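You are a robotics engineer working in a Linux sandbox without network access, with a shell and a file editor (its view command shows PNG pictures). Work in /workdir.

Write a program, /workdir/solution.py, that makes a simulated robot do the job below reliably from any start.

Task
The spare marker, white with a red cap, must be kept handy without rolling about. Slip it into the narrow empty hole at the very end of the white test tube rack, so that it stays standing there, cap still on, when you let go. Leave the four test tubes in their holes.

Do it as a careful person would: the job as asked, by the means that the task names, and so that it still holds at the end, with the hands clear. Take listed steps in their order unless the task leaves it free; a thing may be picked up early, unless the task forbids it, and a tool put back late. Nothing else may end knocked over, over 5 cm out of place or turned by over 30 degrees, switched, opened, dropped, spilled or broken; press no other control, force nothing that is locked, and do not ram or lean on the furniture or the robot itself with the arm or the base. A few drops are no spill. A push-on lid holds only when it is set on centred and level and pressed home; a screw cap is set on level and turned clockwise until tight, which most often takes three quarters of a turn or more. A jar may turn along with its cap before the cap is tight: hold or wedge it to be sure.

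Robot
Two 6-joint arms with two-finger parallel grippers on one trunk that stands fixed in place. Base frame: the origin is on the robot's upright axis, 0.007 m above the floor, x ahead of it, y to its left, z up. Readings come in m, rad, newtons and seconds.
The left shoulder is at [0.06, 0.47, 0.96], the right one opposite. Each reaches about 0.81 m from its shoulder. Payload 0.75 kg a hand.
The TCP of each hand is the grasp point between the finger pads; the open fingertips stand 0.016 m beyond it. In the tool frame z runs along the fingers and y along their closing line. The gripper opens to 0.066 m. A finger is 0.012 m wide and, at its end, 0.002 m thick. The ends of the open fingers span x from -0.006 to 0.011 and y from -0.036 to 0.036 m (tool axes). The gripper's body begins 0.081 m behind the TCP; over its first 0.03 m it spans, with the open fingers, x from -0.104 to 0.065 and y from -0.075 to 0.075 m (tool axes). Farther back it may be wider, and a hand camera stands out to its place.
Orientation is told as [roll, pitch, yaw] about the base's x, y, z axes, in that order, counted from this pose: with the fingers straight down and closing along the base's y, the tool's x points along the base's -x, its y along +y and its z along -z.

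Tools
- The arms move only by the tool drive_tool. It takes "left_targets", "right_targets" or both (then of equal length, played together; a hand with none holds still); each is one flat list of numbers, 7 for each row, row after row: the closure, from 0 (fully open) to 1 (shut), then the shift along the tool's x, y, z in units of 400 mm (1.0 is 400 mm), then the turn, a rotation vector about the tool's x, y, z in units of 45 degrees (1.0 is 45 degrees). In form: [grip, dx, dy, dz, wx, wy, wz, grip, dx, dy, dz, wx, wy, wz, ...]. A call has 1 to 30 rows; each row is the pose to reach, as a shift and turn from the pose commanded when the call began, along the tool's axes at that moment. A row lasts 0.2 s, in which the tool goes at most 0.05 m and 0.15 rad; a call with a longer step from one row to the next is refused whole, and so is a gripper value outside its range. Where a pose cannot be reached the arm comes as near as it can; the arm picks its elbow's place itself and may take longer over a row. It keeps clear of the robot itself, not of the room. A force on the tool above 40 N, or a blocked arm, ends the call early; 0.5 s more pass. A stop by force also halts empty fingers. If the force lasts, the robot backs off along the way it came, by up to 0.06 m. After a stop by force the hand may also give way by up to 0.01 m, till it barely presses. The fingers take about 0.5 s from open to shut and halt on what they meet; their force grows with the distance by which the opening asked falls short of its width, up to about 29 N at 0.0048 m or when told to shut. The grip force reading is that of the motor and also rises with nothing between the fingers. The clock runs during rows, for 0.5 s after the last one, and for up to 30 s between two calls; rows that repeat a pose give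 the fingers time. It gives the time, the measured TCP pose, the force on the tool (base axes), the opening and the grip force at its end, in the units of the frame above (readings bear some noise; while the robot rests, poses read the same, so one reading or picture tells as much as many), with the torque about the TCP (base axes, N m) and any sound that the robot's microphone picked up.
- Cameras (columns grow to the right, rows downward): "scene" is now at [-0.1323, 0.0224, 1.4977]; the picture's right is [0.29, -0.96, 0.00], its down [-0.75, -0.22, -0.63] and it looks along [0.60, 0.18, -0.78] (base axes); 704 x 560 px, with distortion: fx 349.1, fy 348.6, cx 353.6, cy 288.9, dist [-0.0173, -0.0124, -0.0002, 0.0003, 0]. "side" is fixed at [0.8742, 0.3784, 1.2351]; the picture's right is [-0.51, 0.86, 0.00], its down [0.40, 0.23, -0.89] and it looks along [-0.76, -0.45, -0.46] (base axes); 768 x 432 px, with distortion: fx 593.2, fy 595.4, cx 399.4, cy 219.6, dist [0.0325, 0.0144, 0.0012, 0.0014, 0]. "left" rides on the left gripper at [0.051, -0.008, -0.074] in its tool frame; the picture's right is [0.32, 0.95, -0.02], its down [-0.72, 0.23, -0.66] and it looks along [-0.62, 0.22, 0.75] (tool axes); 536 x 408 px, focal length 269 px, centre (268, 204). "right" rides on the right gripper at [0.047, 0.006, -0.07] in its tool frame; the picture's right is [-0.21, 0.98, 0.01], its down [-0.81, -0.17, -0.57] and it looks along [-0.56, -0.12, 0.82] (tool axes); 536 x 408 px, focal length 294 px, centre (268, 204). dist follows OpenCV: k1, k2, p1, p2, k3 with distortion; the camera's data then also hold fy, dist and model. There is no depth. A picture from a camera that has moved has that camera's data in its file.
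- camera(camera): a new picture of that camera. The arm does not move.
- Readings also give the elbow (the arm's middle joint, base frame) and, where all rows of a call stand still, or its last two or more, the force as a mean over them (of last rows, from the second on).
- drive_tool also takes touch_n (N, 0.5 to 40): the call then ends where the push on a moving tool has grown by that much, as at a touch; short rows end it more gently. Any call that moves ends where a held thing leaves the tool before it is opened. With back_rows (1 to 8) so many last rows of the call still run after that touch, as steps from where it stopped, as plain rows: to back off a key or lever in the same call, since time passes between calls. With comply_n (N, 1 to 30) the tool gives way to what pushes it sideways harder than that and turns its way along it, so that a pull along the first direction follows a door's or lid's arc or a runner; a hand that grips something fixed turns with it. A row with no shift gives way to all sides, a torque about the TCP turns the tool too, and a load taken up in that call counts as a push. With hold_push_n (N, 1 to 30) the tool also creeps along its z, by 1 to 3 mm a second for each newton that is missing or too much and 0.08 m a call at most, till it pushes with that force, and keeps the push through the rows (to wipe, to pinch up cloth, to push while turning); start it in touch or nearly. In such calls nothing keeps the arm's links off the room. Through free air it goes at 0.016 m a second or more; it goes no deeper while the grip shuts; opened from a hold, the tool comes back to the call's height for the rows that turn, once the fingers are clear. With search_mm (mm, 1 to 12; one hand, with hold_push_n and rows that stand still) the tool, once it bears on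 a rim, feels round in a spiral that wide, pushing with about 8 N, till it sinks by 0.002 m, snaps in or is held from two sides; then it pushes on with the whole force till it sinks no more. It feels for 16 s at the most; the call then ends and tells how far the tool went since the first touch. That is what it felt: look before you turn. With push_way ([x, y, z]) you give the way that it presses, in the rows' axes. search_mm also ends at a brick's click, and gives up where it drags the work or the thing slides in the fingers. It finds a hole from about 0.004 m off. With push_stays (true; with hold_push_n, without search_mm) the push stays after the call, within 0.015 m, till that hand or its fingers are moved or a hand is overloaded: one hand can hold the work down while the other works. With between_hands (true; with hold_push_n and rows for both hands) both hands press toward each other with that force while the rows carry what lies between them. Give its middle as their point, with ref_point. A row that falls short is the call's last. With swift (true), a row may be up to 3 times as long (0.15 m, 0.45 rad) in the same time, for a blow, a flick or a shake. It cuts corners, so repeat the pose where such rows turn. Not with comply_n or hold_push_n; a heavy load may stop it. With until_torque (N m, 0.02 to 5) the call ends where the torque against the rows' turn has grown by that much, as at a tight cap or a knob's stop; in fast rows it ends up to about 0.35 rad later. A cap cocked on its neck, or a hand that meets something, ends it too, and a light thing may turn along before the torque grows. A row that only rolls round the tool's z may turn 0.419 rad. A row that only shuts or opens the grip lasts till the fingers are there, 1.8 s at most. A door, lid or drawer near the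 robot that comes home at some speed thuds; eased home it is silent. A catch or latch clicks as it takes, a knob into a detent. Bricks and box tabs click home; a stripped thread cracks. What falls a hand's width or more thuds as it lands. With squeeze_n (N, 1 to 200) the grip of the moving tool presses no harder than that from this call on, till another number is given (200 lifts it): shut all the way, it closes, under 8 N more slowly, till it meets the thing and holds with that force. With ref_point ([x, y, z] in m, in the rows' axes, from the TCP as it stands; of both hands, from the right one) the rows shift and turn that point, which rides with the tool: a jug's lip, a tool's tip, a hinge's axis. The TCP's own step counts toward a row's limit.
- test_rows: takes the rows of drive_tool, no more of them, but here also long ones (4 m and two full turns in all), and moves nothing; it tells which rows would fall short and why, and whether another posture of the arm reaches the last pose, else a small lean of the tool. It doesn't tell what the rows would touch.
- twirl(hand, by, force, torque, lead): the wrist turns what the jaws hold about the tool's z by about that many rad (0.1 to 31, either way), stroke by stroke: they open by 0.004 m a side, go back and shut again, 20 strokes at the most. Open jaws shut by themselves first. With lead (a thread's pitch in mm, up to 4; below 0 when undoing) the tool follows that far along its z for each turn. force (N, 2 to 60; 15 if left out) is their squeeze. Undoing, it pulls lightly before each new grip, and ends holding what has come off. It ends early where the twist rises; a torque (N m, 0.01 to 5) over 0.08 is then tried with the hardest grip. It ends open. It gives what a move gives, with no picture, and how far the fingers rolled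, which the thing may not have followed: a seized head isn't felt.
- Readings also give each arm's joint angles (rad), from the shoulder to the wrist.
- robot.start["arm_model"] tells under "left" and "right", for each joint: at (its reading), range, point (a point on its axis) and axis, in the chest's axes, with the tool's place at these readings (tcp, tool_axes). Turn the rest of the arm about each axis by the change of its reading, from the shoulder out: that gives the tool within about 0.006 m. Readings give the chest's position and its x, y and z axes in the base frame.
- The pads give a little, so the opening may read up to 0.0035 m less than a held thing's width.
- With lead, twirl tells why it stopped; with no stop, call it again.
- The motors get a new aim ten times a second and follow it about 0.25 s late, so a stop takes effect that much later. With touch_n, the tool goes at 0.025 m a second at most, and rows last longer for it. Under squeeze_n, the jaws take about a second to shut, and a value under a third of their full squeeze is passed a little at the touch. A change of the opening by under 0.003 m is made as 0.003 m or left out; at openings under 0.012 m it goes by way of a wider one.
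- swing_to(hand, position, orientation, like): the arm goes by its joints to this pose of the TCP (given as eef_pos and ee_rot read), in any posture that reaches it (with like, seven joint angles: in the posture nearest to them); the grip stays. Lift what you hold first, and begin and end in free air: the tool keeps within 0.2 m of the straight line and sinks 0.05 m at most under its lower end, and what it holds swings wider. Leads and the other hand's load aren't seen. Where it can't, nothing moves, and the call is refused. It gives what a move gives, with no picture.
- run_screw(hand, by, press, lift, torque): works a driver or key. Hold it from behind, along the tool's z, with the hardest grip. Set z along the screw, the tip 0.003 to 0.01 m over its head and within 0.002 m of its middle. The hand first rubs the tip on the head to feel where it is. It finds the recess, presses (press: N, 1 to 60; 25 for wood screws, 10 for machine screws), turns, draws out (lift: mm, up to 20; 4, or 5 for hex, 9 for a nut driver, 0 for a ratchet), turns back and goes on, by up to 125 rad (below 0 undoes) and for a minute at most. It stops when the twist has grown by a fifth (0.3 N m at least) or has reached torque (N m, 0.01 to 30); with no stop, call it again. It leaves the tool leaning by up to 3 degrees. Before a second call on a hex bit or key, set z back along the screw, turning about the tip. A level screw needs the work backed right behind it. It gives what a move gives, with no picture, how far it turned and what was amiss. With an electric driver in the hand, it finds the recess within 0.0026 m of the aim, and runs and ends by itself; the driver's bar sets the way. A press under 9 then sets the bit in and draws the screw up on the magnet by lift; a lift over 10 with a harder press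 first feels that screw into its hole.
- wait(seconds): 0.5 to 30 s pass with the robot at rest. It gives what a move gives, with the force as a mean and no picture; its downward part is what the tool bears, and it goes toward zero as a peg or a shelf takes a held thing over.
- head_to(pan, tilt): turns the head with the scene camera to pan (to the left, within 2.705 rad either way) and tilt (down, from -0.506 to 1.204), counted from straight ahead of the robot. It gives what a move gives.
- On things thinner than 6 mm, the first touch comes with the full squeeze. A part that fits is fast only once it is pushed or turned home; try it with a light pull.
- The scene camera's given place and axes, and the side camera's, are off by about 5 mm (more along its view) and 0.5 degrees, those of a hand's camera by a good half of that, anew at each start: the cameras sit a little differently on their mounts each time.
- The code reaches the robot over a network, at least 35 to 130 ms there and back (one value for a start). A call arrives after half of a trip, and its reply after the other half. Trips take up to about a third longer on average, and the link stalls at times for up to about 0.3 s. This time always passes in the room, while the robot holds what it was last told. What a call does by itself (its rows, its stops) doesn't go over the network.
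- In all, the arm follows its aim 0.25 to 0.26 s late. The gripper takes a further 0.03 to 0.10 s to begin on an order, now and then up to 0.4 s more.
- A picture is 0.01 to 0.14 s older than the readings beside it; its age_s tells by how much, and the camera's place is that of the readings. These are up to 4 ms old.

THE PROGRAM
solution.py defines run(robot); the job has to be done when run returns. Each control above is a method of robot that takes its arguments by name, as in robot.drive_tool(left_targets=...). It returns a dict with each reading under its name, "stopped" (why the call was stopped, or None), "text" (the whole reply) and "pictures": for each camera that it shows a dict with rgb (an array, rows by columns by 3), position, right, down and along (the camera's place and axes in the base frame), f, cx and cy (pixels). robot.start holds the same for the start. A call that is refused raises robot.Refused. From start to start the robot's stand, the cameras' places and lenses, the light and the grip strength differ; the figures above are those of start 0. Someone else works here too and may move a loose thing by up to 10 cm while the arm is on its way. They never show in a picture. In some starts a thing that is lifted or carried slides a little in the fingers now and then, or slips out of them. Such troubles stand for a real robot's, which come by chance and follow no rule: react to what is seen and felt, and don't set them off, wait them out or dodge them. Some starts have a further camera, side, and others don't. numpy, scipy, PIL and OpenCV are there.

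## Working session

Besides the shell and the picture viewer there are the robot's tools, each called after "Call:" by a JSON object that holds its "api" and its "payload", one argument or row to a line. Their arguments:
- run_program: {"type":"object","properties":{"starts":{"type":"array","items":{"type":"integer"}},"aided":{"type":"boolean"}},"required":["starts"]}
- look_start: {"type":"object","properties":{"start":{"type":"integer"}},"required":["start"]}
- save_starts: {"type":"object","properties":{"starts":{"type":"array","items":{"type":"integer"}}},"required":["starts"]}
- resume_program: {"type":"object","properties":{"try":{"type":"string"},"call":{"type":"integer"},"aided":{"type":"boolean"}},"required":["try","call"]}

Start 0 reads:
time_s: 0.0
left_eef_pos: [0.3138, 0.1653, 1.1029]
left_ee_rot: [0.011, 0.007, 0.002]
left_wrist_force: [-0.6, -0.1, 1.0]
left_wrist_torque: [-0.03, -0.02, -0.02]
left_gripper_width: 0.0661
left_finger_force: 0.1
left_joint angles: [0.876, 0.152, 0.0, 1.236, 0.0, 1.768, 0.878]
left_elbow: [0.1269, 0.39, 1.2479]
right_eef_pos: [0.2812, -0.0708, 1.0605]
right_ee_rot: [-0.012, 0.011, 0.002]
right_wrist_force: [0.9, 0.0, 0.9]
right_wrist_torque: [-0.03, -0.02, -0.02]
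right_gripper_width: 0.0661
right_finger_force: 0.2
right_joint angles: [1.063, 0.363, 0.0, 1.07, 0.003, 1.724, 1.061]
right_elbow: [0.1391, -0.3278, 1.2191]
chest position: [0.0, -0.0001, 0.9601]
chest axes: [[1.0, 0.0, 0.0], [0.0, 1.0, 0.0], [0.0, 0.0, 1.0]]
head pan, tilt: [0.291, 0.895]
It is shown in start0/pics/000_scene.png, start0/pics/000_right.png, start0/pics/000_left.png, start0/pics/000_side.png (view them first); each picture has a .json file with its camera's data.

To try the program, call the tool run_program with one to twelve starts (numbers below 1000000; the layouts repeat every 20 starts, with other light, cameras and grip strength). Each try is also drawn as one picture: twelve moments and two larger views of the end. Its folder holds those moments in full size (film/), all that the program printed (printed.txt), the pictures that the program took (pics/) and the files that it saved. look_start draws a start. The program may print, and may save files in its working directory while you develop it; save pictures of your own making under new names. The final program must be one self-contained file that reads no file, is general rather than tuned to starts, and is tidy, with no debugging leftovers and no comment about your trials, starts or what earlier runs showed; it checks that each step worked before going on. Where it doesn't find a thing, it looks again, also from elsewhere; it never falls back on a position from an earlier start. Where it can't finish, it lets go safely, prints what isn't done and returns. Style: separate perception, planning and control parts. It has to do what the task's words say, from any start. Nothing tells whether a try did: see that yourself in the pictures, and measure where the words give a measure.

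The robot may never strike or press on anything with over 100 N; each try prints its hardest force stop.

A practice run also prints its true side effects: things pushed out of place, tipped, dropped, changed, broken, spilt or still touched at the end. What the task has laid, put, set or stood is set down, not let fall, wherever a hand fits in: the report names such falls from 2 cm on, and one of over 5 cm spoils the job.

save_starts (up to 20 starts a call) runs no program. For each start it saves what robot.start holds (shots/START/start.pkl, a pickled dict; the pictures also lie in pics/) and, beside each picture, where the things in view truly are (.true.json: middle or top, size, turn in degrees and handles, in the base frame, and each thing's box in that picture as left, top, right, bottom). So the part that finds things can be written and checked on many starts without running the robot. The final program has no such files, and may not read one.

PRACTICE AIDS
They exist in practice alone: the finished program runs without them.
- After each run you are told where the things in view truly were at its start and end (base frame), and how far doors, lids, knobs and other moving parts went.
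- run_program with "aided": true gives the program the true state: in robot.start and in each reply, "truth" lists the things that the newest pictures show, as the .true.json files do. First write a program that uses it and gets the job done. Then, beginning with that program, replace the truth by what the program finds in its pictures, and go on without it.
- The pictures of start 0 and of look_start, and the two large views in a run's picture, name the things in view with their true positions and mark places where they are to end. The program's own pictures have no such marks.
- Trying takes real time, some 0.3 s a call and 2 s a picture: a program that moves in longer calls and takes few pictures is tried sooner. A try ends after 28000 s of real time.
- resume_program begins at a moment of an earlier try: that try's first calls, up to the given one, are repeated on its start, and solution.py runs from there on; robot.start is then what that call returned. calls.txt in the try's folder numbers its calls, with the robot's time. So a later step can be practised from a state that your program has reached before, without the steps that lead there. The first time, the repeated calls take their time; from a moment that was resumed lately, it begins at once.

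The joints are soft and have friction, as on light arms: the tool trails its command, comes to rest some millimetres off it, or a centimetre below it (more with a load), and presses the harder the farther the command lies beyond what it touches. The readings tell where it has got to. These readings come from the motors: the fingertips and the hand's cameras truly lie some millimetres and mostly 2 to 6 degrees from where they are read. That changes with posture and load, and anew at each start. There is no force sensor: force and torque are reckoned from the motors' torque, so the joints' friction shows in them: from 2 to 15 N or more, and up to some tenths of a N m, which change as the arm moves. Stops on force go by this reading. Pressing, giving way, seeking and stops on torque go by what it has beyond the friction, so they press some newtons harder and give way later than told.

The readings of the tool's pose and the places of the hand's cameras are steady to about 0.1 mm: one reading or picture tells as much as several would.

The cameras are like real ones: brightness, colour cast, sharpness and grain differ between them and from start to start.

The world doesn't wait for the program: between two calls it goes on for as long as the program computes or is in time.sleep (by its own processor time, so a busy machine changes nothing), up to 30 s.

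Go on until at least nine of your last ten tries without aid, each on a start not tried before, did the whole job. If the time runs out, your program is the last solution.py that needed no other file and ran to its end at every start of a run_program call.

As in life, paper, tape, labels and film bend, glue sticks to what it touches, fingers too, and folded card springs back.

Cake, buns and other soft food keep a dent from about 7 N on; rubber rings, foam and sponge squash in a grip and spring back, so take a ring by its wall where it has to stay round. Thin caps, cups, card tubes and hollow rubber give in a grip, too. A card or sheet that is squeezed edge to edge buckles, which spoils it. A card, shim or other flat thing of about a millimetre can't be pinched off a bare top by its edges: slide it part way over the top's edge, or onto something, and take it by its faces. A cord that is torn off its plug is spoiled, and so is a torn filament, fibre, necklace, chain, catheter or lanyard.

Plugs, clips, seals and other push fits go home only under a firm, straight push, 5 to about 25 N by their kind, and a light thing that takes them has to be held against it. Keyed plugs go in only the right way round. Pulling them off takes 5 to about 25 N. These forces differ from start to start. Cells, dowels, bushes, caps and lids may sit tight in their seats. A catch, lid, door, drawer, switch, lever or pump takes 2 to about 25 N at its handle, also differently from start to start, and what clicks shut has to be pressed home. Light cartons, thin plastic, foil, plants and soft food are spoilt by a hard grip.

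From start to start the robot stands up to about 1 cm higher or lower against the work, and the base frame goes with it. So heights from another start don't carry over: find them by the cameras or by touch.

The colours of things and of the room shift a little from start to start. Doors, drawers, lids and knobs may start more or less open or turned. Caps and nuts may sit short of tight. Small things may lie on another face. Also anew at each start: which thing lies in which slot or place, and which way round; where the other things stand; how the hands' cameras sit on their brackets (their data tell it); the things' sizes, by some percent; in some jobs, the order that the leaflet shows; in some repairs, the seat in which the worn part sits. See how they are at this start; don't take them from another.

```bash
cd /workdir; ls -laR . | head -50; for f in start0/pics/*.json; do echo $f; cat $f; echo; done; nproc; python3 -c "import cv2, scipy, numpy; print(cv2.__version__, scipy.__version__, numpy.__version__)"
```

```text
.:
total 16
drwxr-xr-x  4 agent agent 4096 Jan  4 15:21 .
drwxr-xr-x 22 root  root  4096 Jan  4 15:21 ..
drwxr-xr-x  2 agent agent 4096 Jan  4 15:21 pics
drwxr-xr-x  3 agent agent 4096 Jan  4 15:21 start0

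./pics:
total 8
drwxr-xr-x 2 agent agent 4096 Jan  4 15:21 .
drwxr-xr-x 4 agent agent 4096 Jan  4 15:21 ..

./start0:
total 12
drwxr-xr-x 3 agent agent 4096 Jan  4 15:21 .
drwxr-xr-x 4 agent agent 4096 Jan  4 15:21 ..
drwxr-xr-x 2 agent agent 4096 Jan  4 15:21 pics

./start0/pics:
total 1592
drwxr-xr-x 2 agent agent   4096 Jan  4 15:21 .
drwxr-xr-x 3 agent agent   4096 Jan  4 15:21 ..
-rw-r--r-- 1 agent agent    198 Jan  1  1970 000_left.json
-rw-r--r-- 1 agent agent 306991 Jan  1  1970 000_left.png
-rw-r--r-- 1 agent agent    199 Jan  1  1970 000_right.json
-rw-r--r-- 1 agent agent 268196 Jan  1  1970 000_right.png
-rw-r--r-- 1 agent agent    277 Jan  1  1970 000_scene.json
-rw-r--r-- 1 agent agent 573970 Jan  1  1970 000_scene.png
-rw-r--r-- 1 agent agent    275 Jan  1  1970 000_side.json
-rw-r--r-- 1 agent agent 449839 Jan  1  1970 000_side.png
start0/pics/000_left.json
{"position": [0.2632, 0.1572, 1.1761], "right": [-0.3212, 0.9466, 0.0271], "down": [0.7204, 0.2256, 0.6558], "along": [0.6147, 0.2302, -0.7544], "f": 268.6, "cx": 268.0, "cy": 204.0, "age_s": 0.113}
start0/pics/000_right.json
{"position": [0.234, -0.0645, 1.1314], "right": [0.2045, 0.9787, -0.0209], "down": [0.8102, -0.1572, 0.5646], "along": [0.5493, -0.1324, -0.825], "f": 293.6, "cx": 268.0, "cy": 204.0, "age_s": 0.109}
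start0/pics/000_scene.json
{"position": [-0.1323, 0.0224, 1.4977], "right": [0.2869, -0.958, 0.0], "down": [-0.7476, -0.2239, -0.6253], "along": [0.599, 0.1794, -0.7804], "f": 349.1, "cx": 353.6, "cy": 288.9, "fy": 348.6, "dist": [-0.0173, -0.0124, -0.0002, 0.0003, 0], "model": "radial", "age_s": 0.132}
start0/pics/000_side.json
{"position": [0.8742, 0.3784, 1.2351], "right": [-0.5054, 0.8629, 0.0], "down": [0.4009, 0.2348, -0.8855], "along": [-0.7641, -0.4476, -0.4646], "f": 593.2, "cx": 399.4, "cy": 219.6, "fy": 595.4, "dist": [0.0325, 0.0144, 0.0012, 0.0014, 0], "model": "radial", "age_s": 0.125}
2
4.12.0 1.16.1 2.3.5
```

View /workdir/start0/pics/000_scene.png

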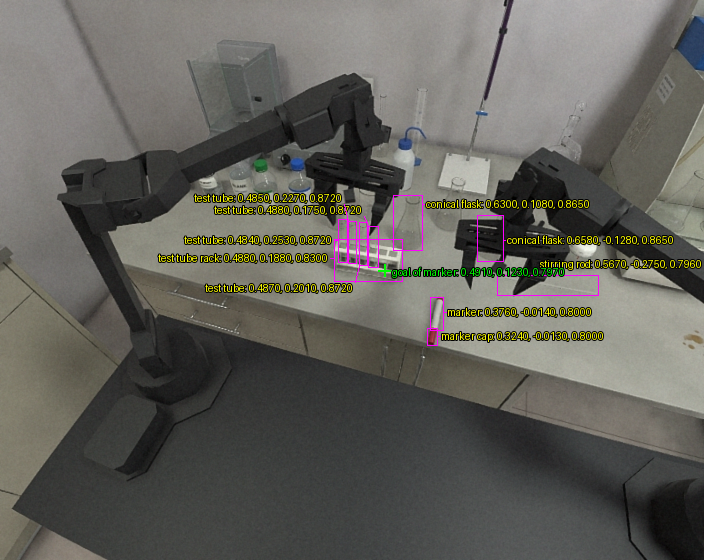

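View /workdir/start0/pics/000_right.png

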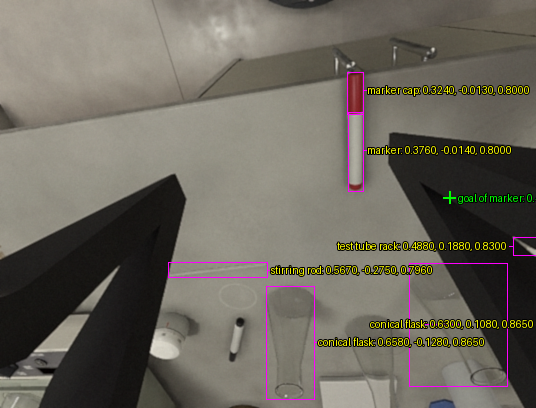

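View /workdir/start0/pics/000_left.png

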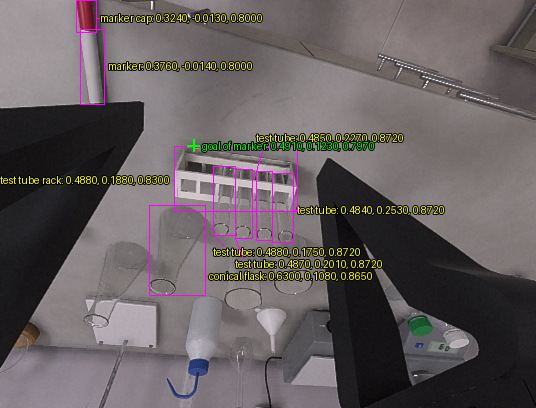

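View /workdir/start0/pics/000_side.png

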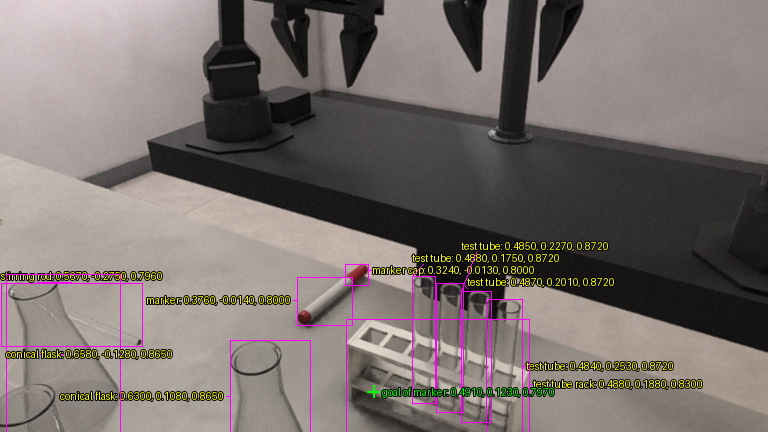

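Call:
{"api": "save_starts", "payload": {
  "starts": [0,1,2,3,4,5,6,7,8,9,10,11,12,13,14,15,16,17,18,19]
}}

```text
shots/0: start.pkl, pics/000_scene.true.json, pics/000_right.true.json, pics/000_left.true.json, pics/000_side.true.json
shots/1: start.pkl, pics/000_scene.true.json, pics/000_right.true.json, pics/000_left.true.json, pics/000_side.true.json
shots/2: start.pkl, pics/000_scene.true.json, pics/000_right.true.json, pics/000_left.true.json, pics/000_side.true.json
shots/3: start.pkl, pics/000_scene.true.json, pics/000_right.true.json, pics/000_left.true.json, pics/000_side.true.json
shots/4: start.pkl, pics/000_scene.true.json, pics/000_right.true.json, pics/000_left.true.json, pics/000_side.true.json
shots/5: start.pkl, pics/000_scene.true.json, pics/000_right.true.json, pics/000_left.true.json, pics/000_side.true.json
shots/6: start.pkl, pics/000_scene.true.json, pics/000_right.true.json, pics/000_left.true.json, pics/000_side.true.json
shots/7: start.pkl, pics/000_scene.true.json, pics/000_right.true.json, pics/000_left.true.json, pics/000_side.true.json
shots/8: start.pkl, pics/000_scene.true.json, pics/000_right.true.json, pics/000_left.true.json, pics/000_side.true.json
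shots/9: start.pkl, pics/000_scene.true.json, pics/000_right.true.json, pics/000_left.true.json, pics/000_side.true.json
shots/10: start.pkl, pics/000_scene.true.json, pics/000_right.true.json, pics/000_left.true.json, pics/000_side.true.json
shots/11: start.pkl, pics/000_scene.true.json, pics/000_right.true.json, pics/000_left.true.json, pics/000_side.true.json
shots/12: start.pkl, pics/000_scene.true.json, pics/000_right.true.json, pics/000_left.true.json, pics/000_side.true.json
shots/13: start.pkl, pics/000_scene.true.json, pics/000_right.true.json, pics/000_left.true.json, pics/000_side.true.json
shots/14: start.pkl, pics/000_scene.true.json, pics/000_right.true.json, pics/000_left.true.json, pics/000_side.true.json
shots/15: start.pkl, pics/000_scene.true.json, pics/000_right.true.json, pics/000_left.true.json, pics/000_side.true.json
shots/16: start.pkl, pics/000_scene.true.json, pics/000_right.true.json, pics/000_left.true.json, pics/000_side.true.json
shots/17: start.pkl, pics/000_scene.true.json, pics/000_right.true.json, pics/000_left.true.json, pics/000_side.true.json
shots/18: start.pkl, pics/000_scene.true.json, pics/000_right.true.json, pics/000_left.true.json, pics/000_side.true.json
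shots/19: start.pkl, pics/000_scene.true.json, pics/000_right.true.json, pics/000_left.true.json, pics/000_side.true.json
```

```bash
cd /workdir; ls -R shots | head -40
```

```text
shots:
0
1
10
11
12
13
14
15
16
17
18
19
2
3
4
5
6
7
8
9

shots/0:
pics
start.pkl

shots/0/pics:
000_left.json
000_left.png
000_left.true.json
000_right.json
000_right.png
000_right.true.json
000_scene.json
000_scene.png
000_scene.true.json
000_side.json
000_side.png
000_side.true.json
```

```bash
cd /workdir; cat shots/0/pics/000_scene.true.json; echo; python3 -c "
import pickle
s=pickle.load(open('shots/0/start.pkl','rb'))
for k,v in s.items():
    if k=='pictures':
        for c,p in v.items(): print(c,{a:(b if a!='rgb' else b.shape) for a,b in p.items()})
    else: print(k,repr(v))
"
```

```text
{"time_s": 0.0, "things": [{"name": "marker", "centre": [0.376, -0.014, 0.8], "size": [0.016, 0.016, 0.125], "yaw": -91.0, "tilt": 90, "foot_top_z": [0.79, 0.81], "box": [430, 297, 443, 330]}, {"name": "sixth rack hole", "top": [0.491, 0.123, 0.797], "size": [0.021, 0.021], "yaw": -87.0}, {"name": "marker cap", "centre": [0.324, -0.013, 0.8], "size": [0.016, 0.016, 0.039], "yaw": -91.0, "tilt": 90, "foot_top_z": [0.79, 0.81], "box": [427, 328, 437, 345]}, {"name": "test tube", "centre": [0.488, 0.175, 0.872], "size": [0.019, 0.019, 0.15], "yaw": -87.0, "tilt": 0, "foot_top_z": [0.797, 0.947], "box": [368, 226, 378, 267]}, {"name": "test tube", "centre": [0.487, 0.201, 0.872], "size": [0.019, 0.019, 0.15], "yaw": -87.0, "tilt": 0, "foot_top_z": [0.797, 0.947], "box": [359, 222, 367, 265]}, {"name": "test tube", "centre": [0.485, 0.227, 0.872], "size": [0.019, 0.019, 0.15], "yaw": -87.0, "tilt": 0, "foot_top_z": [0.797, 0.947], "box": [348, 221, 356, 263]}, {"name": "test tube", "centre": [0.484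, 0.253, 0.872], "size": [0.019, 0.019, 0.15], "yaw": -87.0, "tilt": 0, "foot_top_z": [0.797, 0.947], "box": [338, 219, 347, 262]}, {"name": "test tube rack", "centre": [0.488, 0.188, 0.83], "size": [0.168, 0.044, 0.075], "yaw": -87.0, "tilt": 0, "foot_top_z": [0.793, 0.868], "box": [334, 239, 402, 281]}, {"name": "conical flask", "centre": [0.63, 0.108, 0.865], "size": [0.084, 0.084, 0.145], "yaw": -116.0, "tilt": 0, "foot_top_z": [0.793, 0.938], "box": [393, 195, 422, 250]}, {"name": "stirring rod", "centre": [0.567, -0.275, 0.796], "size": [0.25, 0.007, 0.007], "yaw": -87.0, "tilt": 0, "foot_top_z": [0.793, 0.8], "box": [497, 275, 598, 295]}, {"name": "conical flask", "centre": [0.658, -0.128, 0.865], "size": [0.084, 0.084, 0.145], "yaw": -121.0, "tilt": 0, "foot_top_z": [0.793, 0.938], "box": [477, 215, 503, 261]}]}
stopped None
text 'time_s: 0.0\nleft_eef_pos: [0.3138, 0.1653, 1.1029]\nleft_ee_rot: [0.011, 0.007, 0.002]\nleft_wrist_force: [-0.6, -0.1, 1.0]\nleft_wrist_torque: [-0.03, -0.02, -0.02]\nleft_gripper_width: 0.0661\nleft_finger_force: 0.1\nleft_joint angles: [0.876, 0.152, 0.0, 1.236, 0.0, 1.768, 0.878]\nleft_elbow: [0.1269, 0.39, 1.2479]\nright_eef_pos: [0.2812, -0.0708, 1.0605]\nright_ee_rot: [-0.012, 0.011, 0.002]\nright_wrist_force: [0.9, 0.0, 0.9]\nright_wrist_torque: [-0.03, -0.02, -0.02]\nright_gripper_width: 0.0661\nright_finger_force: 0.2\nright_joint angles: [1.063, 0.363, 0.0, 1.07, 0.003, 1.724, 1.061]\nright_elbow: [0.1391, -0.3278, 1.2191]\nchest position: [0.0, -0.0001, 0.9601]\nchest axes: [[1.0, 0.0, 0.0], [0.0, 1.0, 0.0], [0.0, 0.0, 1.0]]\nhead pan, tilt: [0.291, 0.895]'
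time_s 0.0
left_eef_pos [0.3138, 0.1653, 1.1029]
left_ee_rot [0.011, 0.007, 0.002]
left_wrist_force [-0.6, -0.1, 1.0]
left_wrist_torque [-0.03, -0.02, -0.02]
left_gripper_width 0.0661
left_finger_force 0.1
left_joint angles [0.876, 0.152, 0.0, 1.236, 0.0, 1.768, 0.878]
left_elbow [0.1269, 0.39, 1.2479]
right_eef_pos [0.2812, -0.0708, 1.0605]
right_ee_rot [-0.012, 0.011, 0.002]
right_wrist_force [0.9, 0.0, 0.9]
right_wrist_torque [-0.03, -0.02, -0.02]
right_gripper_width 0.0661
right_finger_force 0.2
right_joint angles [1.063, 0.363, 0.0, 1.07, 0.003, 1.724, 1.061]
right_elbow [0.1391, -0.3278, 1.2191]
chest position [0.0, -0.0001, 0.9601]
chest axes [[1.0, 0.0, 0.0], [0.0, 1.0, 0.0], [0.0, 0.0, 1.0]]
head pan, tilt [0.291, 0.895]
scene {'position': array([-0.1323,  0.0224,  1.4977]), 'right': array([ 0.2869, -0.958 ,  0.    ]), 'down': array([-0.7476, -0.2239, -0.6253]), 'along': array([ 0.599 ,  0.1794, -0.7804]), 'f': 349.1, 'cx': 353.6, 'cy': 288.9, 'fy': 348.6, 'dist': array([-0.0173, -0.0124, -0.0002,  0.0003,  0.    ]), 'model': 'radial', 'age_s': 0.132, 'rgb': (560, 704, 3)}
right {'position': array([ 0.234 , -0.0645,  1.1314]), 'right': array([ 0.2045,  0.9787, -0.0209]), 'down': array([ 0.8102, -0.1572,  0.5646]), 'along': array([ 0.5493, -0.1324, -0.825 ]), 'f': 293.6, 'cx': 268.0, 'cy': 204.0, 'age_s': 0.109, 'rgb': (408, 536, 3)}
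left {'position': array([0.2632, 0.1572, 1.1761]), 'right': array([-0.3212,  0.9466,  0.0271]), 'down': array([0.7204, 0.2256, 0.6558]), 'along': array([ 0.6147,  0.2302, -0.7544]), 'f': 268.6, 'cx': 268.0, 'cy': 204.0, 'age_s': 0.113, 'rgb': (408, 536, 3)}
side {'position': array([0.8742, 0.3784, 1.2351]), 'right': array([-0.5054,  0.8629,  0.    ]), 'down': array([ 0.4009,  0.2348, -0.8855]), 'along': array([-0.7641, -0.4476, -0.4646]), 'f': 593.2, 'cx': 399.4, 'cy': 219.6, 'fy': 595.4, 'dist': array([0.0325, 0.0144, 0.0012, 0.0014, 0.    ]), 'model': 'radial', 'age_s': 0.125, 'rgb': (432, 768, 3)}
arm_model {'left': {'at': [0.87685, 0.15097, 0.0, 1.23622, 0.00017, 1.76715, 0.8772], 'range': [[-3.05433, 3.05433], [-1.81514, 1.22173], [0.0, 0.0], [0.03491, 3.10669], [-3.05433, 3.05433], [-1.8326, 2.19911], [-3.05433, 3.05433]], 'point': [[0.06, 0.47, -0.048], [0.06, 0.47, 0.0], [0.06, 0.47, 0.0], [0.1265, 0.3901, 0.2876], [0.2523, 0.2389, 0.3241], [0.3152, 0.1633, 0.3424], [0.3143, 0.1643, 0.2377]], 'axis': [[0.0, 0.0, -1.0], [0.7687, 0.6396, 0.0], [0.0, 0.0, 0.0], [0.7687, 0.6396, 0.0], [-0.6288, 0.7558, -0.1826], [0.7687, 0.6396, -0.0001], [0.0083, -0.0098, 0.9999]], 'slides': [False, False, False, False, False, False, False], 'tcp': [0.3136, 0.1653, 0.1427], 'tool_axes': [[-1.0, -0.0011, 0.0075], [-0.0011, 1.0, 0.0098], [-0.0075, 0.0098, -0.9999]]}, 'right': {'at': [1.0636, 0.36373, 0.0, 1.06989, 0.00297, 1.72421, 1.06151], 'range': [[-3.05433, 3.05433], [-1.81514, 1.22173], [0.0, 0.0], [0.03491, 3.10669], [-3.05433, 3.05433], [-1.8326, 2.19911], [-3.05433, 3.05433]], 'point': [[0.06, -0.47, -0.0481], [0.06, -0.47, 0.0], [0.06, -0.47, 0.0], [0.1389, -0.328, 0.2592], [0.2351, -0.1549, 0.2865], [0.2832, -0.0683, 0.3002], [0.2821, -0.0696, 0.1954]], 'axis': [[0.0, 0.0,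 1.0], [-0.8741, 0.4857, 0.0], [0.0, 0.0, 0.0], [-0.8741, 0.4857, 0.0], [0.4811, 0.8659, 0.1367], [-0.8743, 0.4853, 0.0029], [-0.0105, -0.0129, -0.9999]], 'slides': [False, False, False, False, False, False, False], 'tcp': [0.2812, -0.0708, 0.1005], 'tool_axes': [[-1.0, -0.0017, 0.0097], [-0.0018, 0.9999, -0.0129], [-0.0097, -0.0129, -0.9999]]}}
```

```bash
cd /workdir; cat > show_truth.py <<'E'
import json,glob,pickle,sys
for s in map(int,sys.argv[1:]):
    things={}
    for f in glob.glob(f'shots/{s}/pics/*.true.json'):
        for t in json.load(open(f))['things']:
            things[(t['name'],tuple(t.get('centre',t.get('top'))))]=t
    st=pickle.load(open(f'shots/{s}/start.pkl','rb'))
    print('==',s,st['left_eef_pos'],st['right_eef_pos'],st['head pan, tilt'],list(st['pictures']), st['pictures']['scene']['position'], [ (p['rgb'].shape[:2],p['f']) for p in st['pictures'].values()])
    for k,t in sorted(things.items()):
        print('   ',k[0],k[1],t['size'],t['yaw'],t.get('tilt'),t.get('foot_top_z'))
E
python3 show_truth.py 0 1 2 3 4 5 6 7 8 9 10 11 12 13 14 15 16 17 18 19
```

```text
== 0 [0.3138, 0.1653, 1.1029] [0.2812, -0.0708, 1.0605] [0.291, 0.895] ['scene', 'right', 'left', 'side'] [-0.1323  0.0224  1.4977] [((560, 704), 349.1), ((408, 536), 293.6), ((408, 536), 268.6), ((432, 768), 593.2)]
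    conical flask (0.63, 0.108, 0.865) [0.084, 0.084, 0.145] -116.0 0 [0.793, 0.938]
    conical flask (0.658, -0.128, 0.865) [0.084, 0.084, 0.145] -121.0 0 [0.793, 0.938]
    marker (0.376, -0.014, 0.8) [0.016, 0.016, 0.125] -91.0 90 [0.79, 0.81]
    marker cap (0.324, -0.013, 0.8) [0.016, 0.016, 0.039] -91.0 90 [0.79, 0.81]
    sixth rack hole (0.491, 0.123, 0.797) [0.021, 0.021] -87.0 None None
    stirring rod (0.567, -0.275, 0.796) [0.25, 0.007, 0.007] -87.0 0 [0.793, 0.8]
    test tube (0.484, 0.253, 0.872) [0.019, 0.019, 0.15] -87.0 0 [0.797, 0.947]
    test tube (0.485, 0.227, 0.872) [0.019, 0.019, 0.15] -87.0 0 [0.797, 0.947]
    test tube (0.487, 0.201, 0.872) [0.019, 0.019, 0.15] -87.0 0 [0.797, 0.947]
    test tube (0.488, 0.175, 0.872) [0.019, 0.019, 0.15] -87.0 0 [0.797, 0.947]
    test tube rack (0.488, 0.188, 0.83) [0.168, 0.044, 0.075] -87.0 0 [0.793, 0.868]
== 1 [0.3881, 0.2934, 1.0702] [0.3457, -0.0772, 1.0267] [-0.147, 1.004] ['scene', 'right', 'left', 'side'] [-0.1364 -0.0104  1.4896] [((560, 704), 300.4), ((408, 536), 258.9), ((408, 536), 303.3), ((432, 768), 593.2)]
    bottle cap (0.622, 0.574, 0.946) [0.036, 0.036, 0.016] -97.0 0 [0.938, 0.954]
    bottle cap (0.664, 0.48, 0.946) [0.036, 0.036, 0.016] -66.0 0 [0.938, 0.954]
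    conical flask (0.663, -0.134, 0.865) [0.084, 0.084, 0.145] -104.0 0 [0.793, 0.938]
    lab beaker (0.663, 0.224, 0.84) [0.075, 0.071, 0.095] -76.0 0 [0.793, 0.888]
    lab beaker (0.725, 0.393, 0.84) [0.075, 0.071, 0.095] -64.0 0 [0.793, 0.888]
    marker (0.364, -0.003, 0.8) [0.016, 0.016, 0.125] -89.0 90 [0.79, 0.811]
    marker cap (0.312, -0.004, 0.8) [0.016, 0.016, 0.039] -89.0 90 [0.79, 0.81]
    sample bottle (0.622, 0.574, 0.872) [0.072, 0.072, 0.158] -97.0 0 [0.793, 0.951]
    sample bottle (0.664, 0.48, 0.872) [0.072, 0.072, 0.158] -66.0 0 [0.793, 0.951]
    sixth rack hole (0.48, 0.139, 0.797) [0.021, 0.021] -89.0 None None
    stirring rod (0.541, -0.276, 0.796) [0.25, 0.007, 0.007] -120.0 0 [0.793, 0.8]
    test tube (0.476, 0.269, 0.872) [0.019, 0.019, 0.15] -89.0 0 [0.797, 0.947]
    test tube (0.477, 0.243, 0.872) [0.019, 0.019, 0.15] -89.0 0 [0.797, 0.947]
    test tube (0.478, 0.191, 0.872) [0.019, 0.019, 0.15] -89.0 0 [0.797, 0.947]
    test tube (0.478, 0.217, 0.872) [0.019, 0.019, 0.15] -89.0 0 [0.797, 0.947]
    test tube rack (0.478, 0.204, 0.83) [0.168, 0.044, 0.075] -89.0 0 [0.793, 0.868]
== 2 [0.3267, 0.1363, 1.0587] [0.3418, -0.0916, 1.0302] [-0.318, 0.981] ['scene', 'right', 'left', 'side'] [-0.1378 -0.0227  1.4911] [((560, 704), 331.4), ((408, 536), 300.0), ((408, 536), 267.6), ((432, 768), 587.3)]
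    bottle cap (0.598, 0.452, 0.952) [0.036, 0.036, 0.016] -67.0 0 [0.944, 0.96]
    conical flask (0.585, 0.141, 0.871) [0.084, 0.084, 0.145] -20.0 0 [0.799, 0.944]
    conical flask (0.643, -0.04, 0.871) [0.084, 0.084, 0.145] -86.0 0 [0.799, 0.944]
    conical flask (0.694, -0.139, 0.871) [0.084, 0.084, 0.145] -52.0 0 [0.799, 0.944]
    lab beaker (0.556, 0.261, 0.846) [0.075, 0.071, 0.095] -138.0 0 [0.799, 0.894]
    marker (0.345, -0.052, 0.806) [0.016, 0.016, 0.125] -83.0 90 [0.796, 0.817]
    marker cap (0.293, -0.058, 0.806) [0.016, 0.016, 0.039] -83.0 90 [0.796, 0.816]
    sixth rack hole (0.428, 0.097, 0.803) [0.021, 0.021] -91.0 None None
    stirring rod (0.587, -0.199, 0.802) [0.25, 0.007, 0.007] -67.0 0 [0.799, 0.806]
    test tube (0.429, 0.149, 0.878) [0.019, 0.019, 0.15] -91.0 0 [0.803, 0.953]
    test tube (0.43, 0.175, 0.878) [0.019, 0.019, 0.15] -91.0 0 [0.803, 0.953]
    test tube (0.431, 0.201, 0.878) [0.019, 0.019, 0.15] -91.0 0 [0.803, 0.953]
    test tube (0.431, 0.227, 0.878) [0.019, 0.019, 0.15] -91.0 0 [0.803, 0.953]
    test tube rack (0.43, 0.162, 0.836) [0.168, 0.044, 0.075] -91.0 0 [0.799, 0.874]
== 3 [0.3087, 0.1756, 1.1153] [0.3434, -0.0869, 1.0216] [-0.077, 0.89] ['scene', 'right', 'left', 'side'] [-0.1289 -0.0061  1.498 ] [((560, 704), 289.9), ((408, 536), 257.1), ((408, 536), 254.6), ((432, 768), 605.1)]
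    conical flask (0.576, 0.066, 0.876) [0.084, 0.084, 0.145] -62.0 0 [0.804, 0.949]
    conical flask (0.618, -0.146, 0.876) [0.084, 0.084, 0.145] -113.0 0 [0.804, 0.949]
    conical flask (0.718, -0.041, 0.876) [0.084, 0.084, 0.145] -21.0 0 [0.804, 0.949]
    lab beaker (0.607, 0.33, 0.851) [0.075, 0.071, 0.095] -44.0 0 [0.804, 0.899]
    marker (0.343, -0.03, 0.811) [0.016, 0.016, 0.125] -88.0 90 [0.801, 0.822]
    marker cap (0.291, -0.032, 0.811) [0.016, 0.016, 0.039] -88.0 90 [0.801, 0.821]
    sixth rack hole (0.483, 0.113, 0.808) [0.021, 0.021] -79.0 None None
    stirring rod (0.543, -0.177, 0.807) [0.25, 0.007, 0.007] -69.0 0 [0.804, 0.811]
    test tube (0.458, 0.241, 0.883) [0.019, 0.019, 0.15] -79.0 0 [0.808, 0.958]
    test tube (0.463, 0.215, 0.883) [0.019, 0.019, 0.15] -79.0 0 [0.808, 0.958]
    test tube (0.468, 0.19, 0.883) [0.019, 0.019, 0.15] -79.0 0 [0.808, 0.958]
    test tube (0.473, 0.164, 0.883) [0.019, 0.019, 0.15] -79.0 0 [0.808, 0.958]
    test tube rack (0.471, 0.177, 0.841) [0.168, 0.044, 0.075] -79.0 0 [0.804, 0.879]
== 4 [0.3575, 0.2172, 1.0229] [0.336, -0.1099, 0.9991] [0.255, 0.925] ['scene', 'right', 'left', 'side'] [-0.1331  0.0193  1.4954] [((560, 704), 344.0), ((408, 536), 256.9), ((408, 536), 263.6), ((432, 768), 593.2)]
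    bottle cap (0.662, 0.479, 0.963) [0.036, 0.036, 0.016] -91.0 0 [0.955, 0.971]
    conical flask (0.684, 0.147, 0.882) [0.084, 0.084, 0.145] -129.0 0 [0.81, 0.955]
    conical flask (0.71, -0.096, 0.882) [0.084, 0.084, 0.145] -139.0 0 [0.81, 0.955]
    conical flask (0.725, 0.035, 0.882) [0.084, 0.084, 0.145] -104.0 0 [0.81, 0.955]
    lab beaker (0.623, 0.296, 0.857) [0.075, 0.071, 0.095] -84.0 0 [0.81, 0.905]
    lab beaker (0.726, 0.323, 0.857) [0.075, 0.071, 0.095] 37.0 0 [0.81, 0.905]
    marker (0.374, 0.0, 0.817) [0.016, 0.016, 0.125] -87.0 90 [0.807, 0.828]
    marker cap (0.322, -0.002, 0.817) [0.016, 0.016, 0.039] -87.0 90 [0.807, 0.827]
    sample bottle (0.662, 0.479, 0.889) [0.072, 0.072, 0.158] -91.0 0 [0.81, 0.968]
    sixth rack hole (0.485, 0.152, 0.814) [0.021, 0.021] -101.0 None None
    stirring rod (0.628, -0.236, 0.813) [0.25, 0.007, 0.007] -78.0 0 [0.81, 0.817]
    test tube (0.495, 0.203, 0.889) [0.019, 0.019, 0.15] -101.0 0 [0.814, 0.964]
    test tube (0.5, 0.228, 0.889) [0.019, 0.019, 0.15] -101.0 0 [0.814, 0.964]
    test tube (0.505, 0.254, 0.889) [0.019, 0.019, 0.15] -101.0 0 [0.814, 0.964]
    test tube (0.51, 0.279, 0.889) [0.019, 0.019, 0.15] -101.0 0 [0.814, 0.964]
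    test tube rack (0.498, 0.215, 0.847) [0.168, 0.044, 0.075] -101.0 0 [0.81, 0.885]
== 5 [0.3369, 0.1093, 0.9866] [0.3018, -0.1858, 1.1085] [-0.269, 0.993] ['scene', 'right', 'left', 'side'] [-0.1375 -0.0191  1.4903] [((560, 704), 329.9), ((408, 536), 273.1), ((408, 536), 293.5), ((432, 768), 587.3)]
    bottle cap (0.653, 0.415, 0.951) [0.036, 0.036, 0.016] -104.0 0 [0.943, 0.959]
    bottle cap (0.671, 0.306, 0.951) [0.036, 0.036, 0.016] -131.0 0 [0.943, 0.959]
    conical flask (0.575, -0.283, 0.87) [0.084, 0.084, 0.145] -143.0 0 [0.798, 0.943]
    conical flask (0.585, -0.068, 0.87) [0.084, 0.084, 0.145] -81.0 0 [0.798, 0.943]
    lab beaker (0.625, 0.17, 0.845) [0.075, 0.071, 0.095] -33.0 0 [0.798, 0.893]
    lab beaker (0.676, 0.044, 0.845) [0.075, 0.071, 0.095] -49.0 0 [0.798, 0.893]
    marker (0.327, -0.127, 0.805) [0.016, 0.016, 0.125] -96.0 90 [0.795, 0.816]
    marker cap (0.275, -0.121, 0.805) [0.016, 0.016, 0.039] -96.0 90 [0.795, 0.815]
    sample bottle (0.671, 0.306, 0.877) [0.072, 0.072, 0.158] -131.0 0 [0.798, 0.956]
    sixth rack hole (0.477, -0.014, 0.802) [0.021, 0.021] -79.0 None None
    stirring rod (0.508, -0.325, 0.801) [0.25, 0.007, 0.007] -74.0 0 [0.798, 0.805]
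    test tube (0.451, 0.114, 0.877) [0.019, 0.019, 0.15] -79.0 0 [0.802, 0.952]
    test tube (0.456, 0.088, 0.877) [0.019, 0.019, 0.15] -79.0 0 [0.802, 0.952]
    test tube (0.461, 0.063, 0.877) [0.019, 0.019, 0.15] -79.0 0 [0.802, 0.952]
    test tube (0.466, 0.037, 0.877) [0.019, 0.019, 0.15] -79.0 0 [0.802, 0.952]
    test tube rack (0.464, 0.05, 0.835) [0.168, 0.044, 0.075] -79.0 0 [0.798, 0.873]
== 6 [0.2767, 0.0873, 1.059] [0.311, -0.1692, 1.0606] [0.349, 0.969] ['scene', 'right', 'left', 'side'] [-0.1378  0.0252  1.4921] [((560, 704), 281.5), ((408, 536), 256.4), ((408, 536), 306.7), ((432, 768), 587.3)]
    conical flask (0.622, 0.032, 0.882) [0.084, 0.084, 0.145] -44.0 0 [0.81, 0.955]
    conical flask (0.624, -0.245, 0.882) [0.084, 0.084, 0.145] -132.0 0 [0.81, 0.955]
    conical flask (0.641, -0.127, 0.882) [0.084, 0.084, 0.145] -59.0 0 [0.81, 0.955]
    lab beaker (0.56, 0.127, 0.857) [0.075, 0.071, 0.095] -73.0 0 [0.81, 0.905]
    marker (0.31, -0.103, 0.817) [0.016, 0.016, 0.125] -96.0 90 [0.807, 0.827]
    marker cap (0.258, -0.098, 0.817) [0.016, 0.016, 0.039] -96.0 90 [0.807, 0.827]
    sixth rack hole (0.422, 0.025, 0.814) [0.021, 0.021] -103.0 None None
    stirring rod (0.517, -0.368, 0.813) [0.25, 0.007, 0.007] -84.0 0 [0.81, 0.817]
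    test tube (0.434, 0.076, 0.889) [0.019, 0.019, 0.15] -103.0 0 [0.814, 0.964]
    test tube (0.44, 0.101, 0.889) [0.019, 0.019, 0.15] -103.0 0 [0.814, 0.964]
    test tube (0.445, 0.126, 0.889) [0.019, 0.019, 0.15] -103.0 0 [0.814, 0.964]
    test tube (0.451, 0.152, 0.889) [0.019, 0.019, 0.15] -103.0 0 [0.814, 0.964]
    test tube rack (0.437, 0.088, 0.847) [0.168, 0.044, 0.075] -103.0 0 [0.81, 0.885]
== 7 [0.3192, 0.1548, 1.0623] [0.3472, -0.0675, 1.0093] [0.387, 1.026] ['scene', 'right', 'left', 'side'] [-0.1423  0.0265  1.488 ] [((560, 704), 275.2), ((408, 536), 269.7), ((408, 536), 300.4), ((432, 768), 605.1)]
    bottle cap (0.629, 0.446, 0.949) [0.036, 0.036, 0.016] -41.0 0 [0.941, 0.957]
    conical flask (0.54, -0.136, 0.868) [0.084, 0.084, 0.145] -84.0 0 [0.796, 0.941]
    conical flask (0.556, 0.116, 0.868) [0.084, 0.084, 0.145] -97.0 0 [0.796, 0.941]
    conical flask (0.671, -0.066, 0.868) [0.084, 0.084, 0.145] -89.0 0 [0.796, 0.941]Traceback (most recent call last):
  File "/workdir/show_truth.py", line 10, in <module>
    print('   ',k[0],k[1],t['size'],t['yaw'],t.get('tilt'),t.get('foot_top_z'))
                          ~^^^^^^^^
KeyError: 'size'
```

```bash
cd /workdir; mkdir -p tmp; python3 -c "
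from PIL import Image
for part in range(2):
    W=Image.new('RGB',(4*480,3*330))
    for i in range(10):
        s=part*10+i
        im=Image.open(f'shots/{s}/pics/000_scene.png').crop((130,70,610,400))
        W.paste(im,((i%4)*480,(i//4)*330))
    W.save(f'tmp/m{part}.png')
"
```

```text
(no output)
```

```bash
cd /workdir; cat > show_truth.py <<'E'
import json,glob,pickle,sys
for s in map(int,sys.argv[1:]):
    things={}
    for f in glob.glob(f'shots/{s}/pics/*.true.json'):
        for t in json.load(open(f))['things']:
            things[(t['name'],tuple(t.get('centre',t.get('top',()))))]=t
    st=pickle.load(open(f'shots/{s}/start.pkl','rb'))
    print('==',s,st['left_eef_pos'],st['right_eef_pos'],st['head pan, tilt'],list(st['pictures']))
    hole=[k[1] for k in things if k[0].startswith('sixth')]
    for k,t in sorted(things.items()):
        near = hole and len(k[1]) and ((k[1][0]-hole[0][0])**2+(k[1][1]-hole[0][1])**2)**.5<0.2 and k[0]!='test tube'
        if k[0] in('marker','marker cap','sixth rack hole','test tube rack') or 'size' not in t or near:
            print('   ',k[0],k[1],t.get('size') if not near or 'rack' in k[0] else '',t.get('yaw'),t.get('foot_top_z'), t if 'size' not in t else '')
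E
python3 show_truth.py 7 8 9 10 11 12 13 14 15 16 17 18 19
```

```text
== 7 [0.3192, 0.1548, 1.0623] [0.3472, -0.0675, 1.0093] [0.387, 1.026] ['scene', 'right', 'left', 'side']
    conical flask (0.556, 0.116, 0.868)  -97.0 [0.796, 0.941] 
    dial (0.616, -0.37, 0.843) None None None {'name': 'dial', 'centre': [0.616, -0.37, 0.843], 'moves': 'turns', 'axis': [0.0, 0.0, -1.0], 'pivot': [0.616, -0.37, 0.835], 'now': 0.0, 'shut_open': [0.0, 355.0]}
    marker (0.307, -0.018, 0.803)  -92.0 [0.793, 0.814] 
    marker (0.676, -0.26, 0.803) [0.016, 0.016, 0.125] 68.0 [0.793, 0.814] 
    marker cap (0.255, -0.016, 0.803) [0.016, 0.016, 0.039] -92.0 [0.793, 0.813] 
    sixth rack hole (0.446, 0.122, 0.8) [0.021, 0.021] -89.0 None 
    test tube rack (0.444, 0.187, 0.833) [0.168, 0.044, 0.075] -89.0 [0.796, 0.871] 
== 8 [0.278, 0.0827, 1.0665] [0.3167, -0.1594, 1.0428] [0.162, 0.775] ['scene', 'right', 'left', 'side']
    conical flask (0.587, -0.041, 0.882)  -139.0 [0.81, 0.955] 
    lab beaker (0.622, 0.107, 0.857)  -114.0 [0.81, 0.905] 
    marker (0.329, -0.097, 0.817)  -97.0 [0.807, 0.828] 
    marker cap (0.277, -0.09, 0.817) [0.016, 0.016, 0.039] -97.0 [0.807, 0.827] 
    sixth rack hole (0.466, 0.019, 0.814) [0.021, 0.021] -92.0 None 
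    test tube rack (0.468, 0.084, 0.847) [0.168, 0.044, 0.075] -92.0 [0.81, 0.885] 
== 9 [0.3771, 0.2695, 1.0521] [0.342, -0.0922, 1.0157] [0.248, 0.974] ['scene', 'right', 'left', 'side']
    conical flask (0.582, 0.077, 0.872)  -122.0 [0.799, 0.944] 
    marker (0.335, -0.023, 0.807)  -86.0 [0.796, 0.817] 
    marker cap (0.283, -0.027, 0.807) [0.016, 0.016, 0.039] -86.0 [0.796, 0.817] 
    sixth rack hole (0.422, 0.123, 0.803) [0.021, 0.021] -100.0 None 
    test tube rack (0.434, 0.187, 0.837) [0.168, 0.044, 0.075] -100.0 [0.799, 0.874] 
== 10 [0.2759, 0.0917, 1.0739] [0.3248, -0.1409, 1.0342] [0.37, 1.178] ['scene', 'right', 'left', 'side']
    conical flask (0.579, 0.03, 0.877)  -107.0 [0.804, 0.949] 
    marker (0.32, -0.09, 0.812)  -91.0 [0.801, 0.822] 
    marker cap (0.268, -0.089, 0.812) [0.016, 0.016, 0.039] -91.0 [0.802, 0.822] 
    sixth rack hole (0.419, 0.056, 0.808) [0.021, 0.021] -111.0 None 
    test tube rack (0.441, 0.116, 0.842) [0.168, 0.044, 0.075] -111.0 [0.804, 0.879] 
== 11 [0.3594, 0.2146, 1.0365] [0.3428, -0.0879, 0.9884] [0.161, 1.061] ['scene', 'right', 'left', 'side']
    conical flask (0.581, 0.08, 0.872)  -137.0 [0.8, 0.945] 
    marker (0.329, -0.009, 0.807)  -90.0 [0.797, 0.818] 
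    marker cap (0.277, -0.008, 0.807) [0.016, 0.016, 0.039] -90.0 [0.797, 0.818] 
    sixth rack hole (0.436, 0.13, 0.804) [0.021, 0.021] -91.0 None 
    test tube rack (0.438, 0.195, 0.837) [0.168, 0.044, 0.075] -91.0 [0.8, 0.875] 
== 12 [0.3642, 0.2068, 1.0502] [0.2624, -0.124, 1.0949] [0.248, 0.853] ['scene', 'right', 'left', 'side']
    conical flask (0.542, 0.054, 0.864)  -119.0 [0.792, 0.937] 
    marker (0.304, -0.044, 0.799)  -89.0 [0.789, 0.809] 
    marker cap (0.251, -0.045, 0.799) [0.016, 0.016, 0.039] -89.0 [0.789, 0.809] 
    sixth rack hole (0.43, 0.084, 0.796) [0.021, 0.021] -90.0 None 
    test tube rack (0.429, 0.149, 0.829) [0.168, 0.044, 0.075] -90.0 [0.792, 0.867] 
== 13 [0.2953, 0.1962, 1.1039] [0.286, -0.0497, 1.0408] [-0.185, 0.906] ['scene', 'right', 'left', 'side']
    marker (0.334, 0.005, 0.813)  -85.0 [0.802, 0.823] 
    marker cap (0.282, 0.0, 0.813) [0.016, 0.016, 0.039] -85.0 [0.802, 0.823] 
    sixth rack hole (0.438, 0.141, 0.809) [0.021, 0.021] -93.0 None 
    test tube rack (0.441, 0.206, 0.843) [0.168, 0.044, 0.075] -93.0 [0.805, 0.88] 
== 14 [0.3295, 0.1298, 1.0116] [0.3308, -0.1236, 0.9837] [-0.094, 1.063] ['scene', 'right', 'left', 'side']
    conical flask (0.682, 0.05, 0.867)  -114.0 [0.795, 0.94] 
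    marker (0.361, -0.062, 0.802)  -90.0 [0.792, 0.813] 
    marker cap (0.309, -0.062, 0.802) [0.016, 0.016, 0.039] -90.0 [0.792, 0.812] 
    sixth rack hole (0.503, 0.072, 0.799) [0.021, 0.021] -75.0 None 
    test tube rack (0.486, 0.134, 0.832) [0.168, 0.044, 0.075] -75.0 [0.795, 0.87] 
== 15 [0.343, 0.0894, 0.9838] [0.3125, -0.1663, 1.0845] [-0.171, 1.133] ['scene', 'right', 'left', 'side']
    conical flask (0.544, 0.023, 0.867)  -98.0 [0.795, 0.94] 
    lab beaker (0.559, 0.125, 0.842)  -51.0 [0.795, 0.89] 
    marker (0.296, -0.091, 0.802)  -92.0 [0.792, 0.813] 
    marker cap (0.244, -0.089, 0.802) [0.016, 0.016, 0.039] -92.0 [0.792, 0.812] 
    sixth rack hole (0.433, 0.051, 0.799) [0.021, 0.021] -82.0 None 
    test tube rack (0.424, 0.116, 0.832) [0.168, 0.044, 0.075] -82.0 [0.795, 0.87] 
== 16 [0.3662, 0.2611, 1.0858] [0.3425, -0.088, 0.9793] [0.248, 0.998] ['scene', 'right', 'left', 'side']
    conical flask (0.538, 0.185, 0.864)  -100.0 [0.791, 0.936] 
    marker (0.311, 0.009, 0.798)  -86.0 [0.788, 0.809] 
    marker cap (0.259, 0.005, 0.798) [0.016, 0.016, 0.039] -86.0 [0.788, 0.809] 
    sixth rack hole (0.403, 0.149, 0.795) [0.021, 0.021] -100.0 None 
    test tube rack (0.414, 0.213, 0.829) [0.168, 0.044, 0.075] -100.0 [0.791, 0.866] 
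== 17 [0.3033, 0.1836, 1.1028] [0.2829, -0.0641, 1.0543] [0.07, 0.995] ['scene', 'right', 'left', 'side']
    conical flask (0.569, 0.102, 0.88)  -57.0 [0.807, 0.952] 
    lab beaker (0.538, 0.258, 0.855)  -88.0 [0.807, 0.902] 
    marker (0.33, -0.032, 0.814)  -84.0 [0.804, 0.825] 
    marker cap (0.278, -0.038, 0.814) [0.016, 0.016, 0.039] -84.0 [0.804, 0.825] 
    sixth rack hole (0.432, 0.13, 0.811) [0.021, 0.021] -89.0 None 
    test tube rack (0.431, 0.195, 0.845) [0.168, 0.044, 0.075] -89.0 [0.807, 0.882] 
== 18 [0.3191, 0.2708, 1.0846] [0.2866, -0.0458, 1.068] [0.401, 1.148] ['scene', 'right', 'left', 'side']
    marker (0.308, 0.015, 0.812)  -87.0 [0.802, 0.823] 
    marker cap (0.256, 0.012, 0.812) [0.016, 0.016, 0.039] -87.0 [0.802, 0.822] 
    sixth rack hole (0.431, 0.167, 0.809) [0.021, 0.021] -69.0 None 
    test tube rack (0.408, 0.228, 0.842) [0.168, 0.044, 0.075] -69.0 [0.805, 0.88] 
== 19 [0.3733, 0.1892, 1.0113] [0.3434, -0.0859, 1.0295] [0.021, 0.922] ['scene', 'right', 'left', 'side']
    conical flask (0.566, 0.079, 0.874)  -138.0 [0.801, 0.946] 
    lab beaker (0.539, 0.221, 0.849)  -125.0 [0.801, 0.896] 
    marker (0.323, -0.024, 0.809)  -84.0 [0.798, 0.819] 
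    marker cap (0.271, -0.029, 0.809) [0.016, 0.016, 0.039] -84.0 [0.799, 0.819] 
    sixth rack hole (0.432, 0.135, 0.805) [0.021, 0.021] -71.0 None 
    test tube rack (0.412, 0.197, 0.839) [0.168, 0.044, 0.075] -71.0 [0.801, 0.876] 
```

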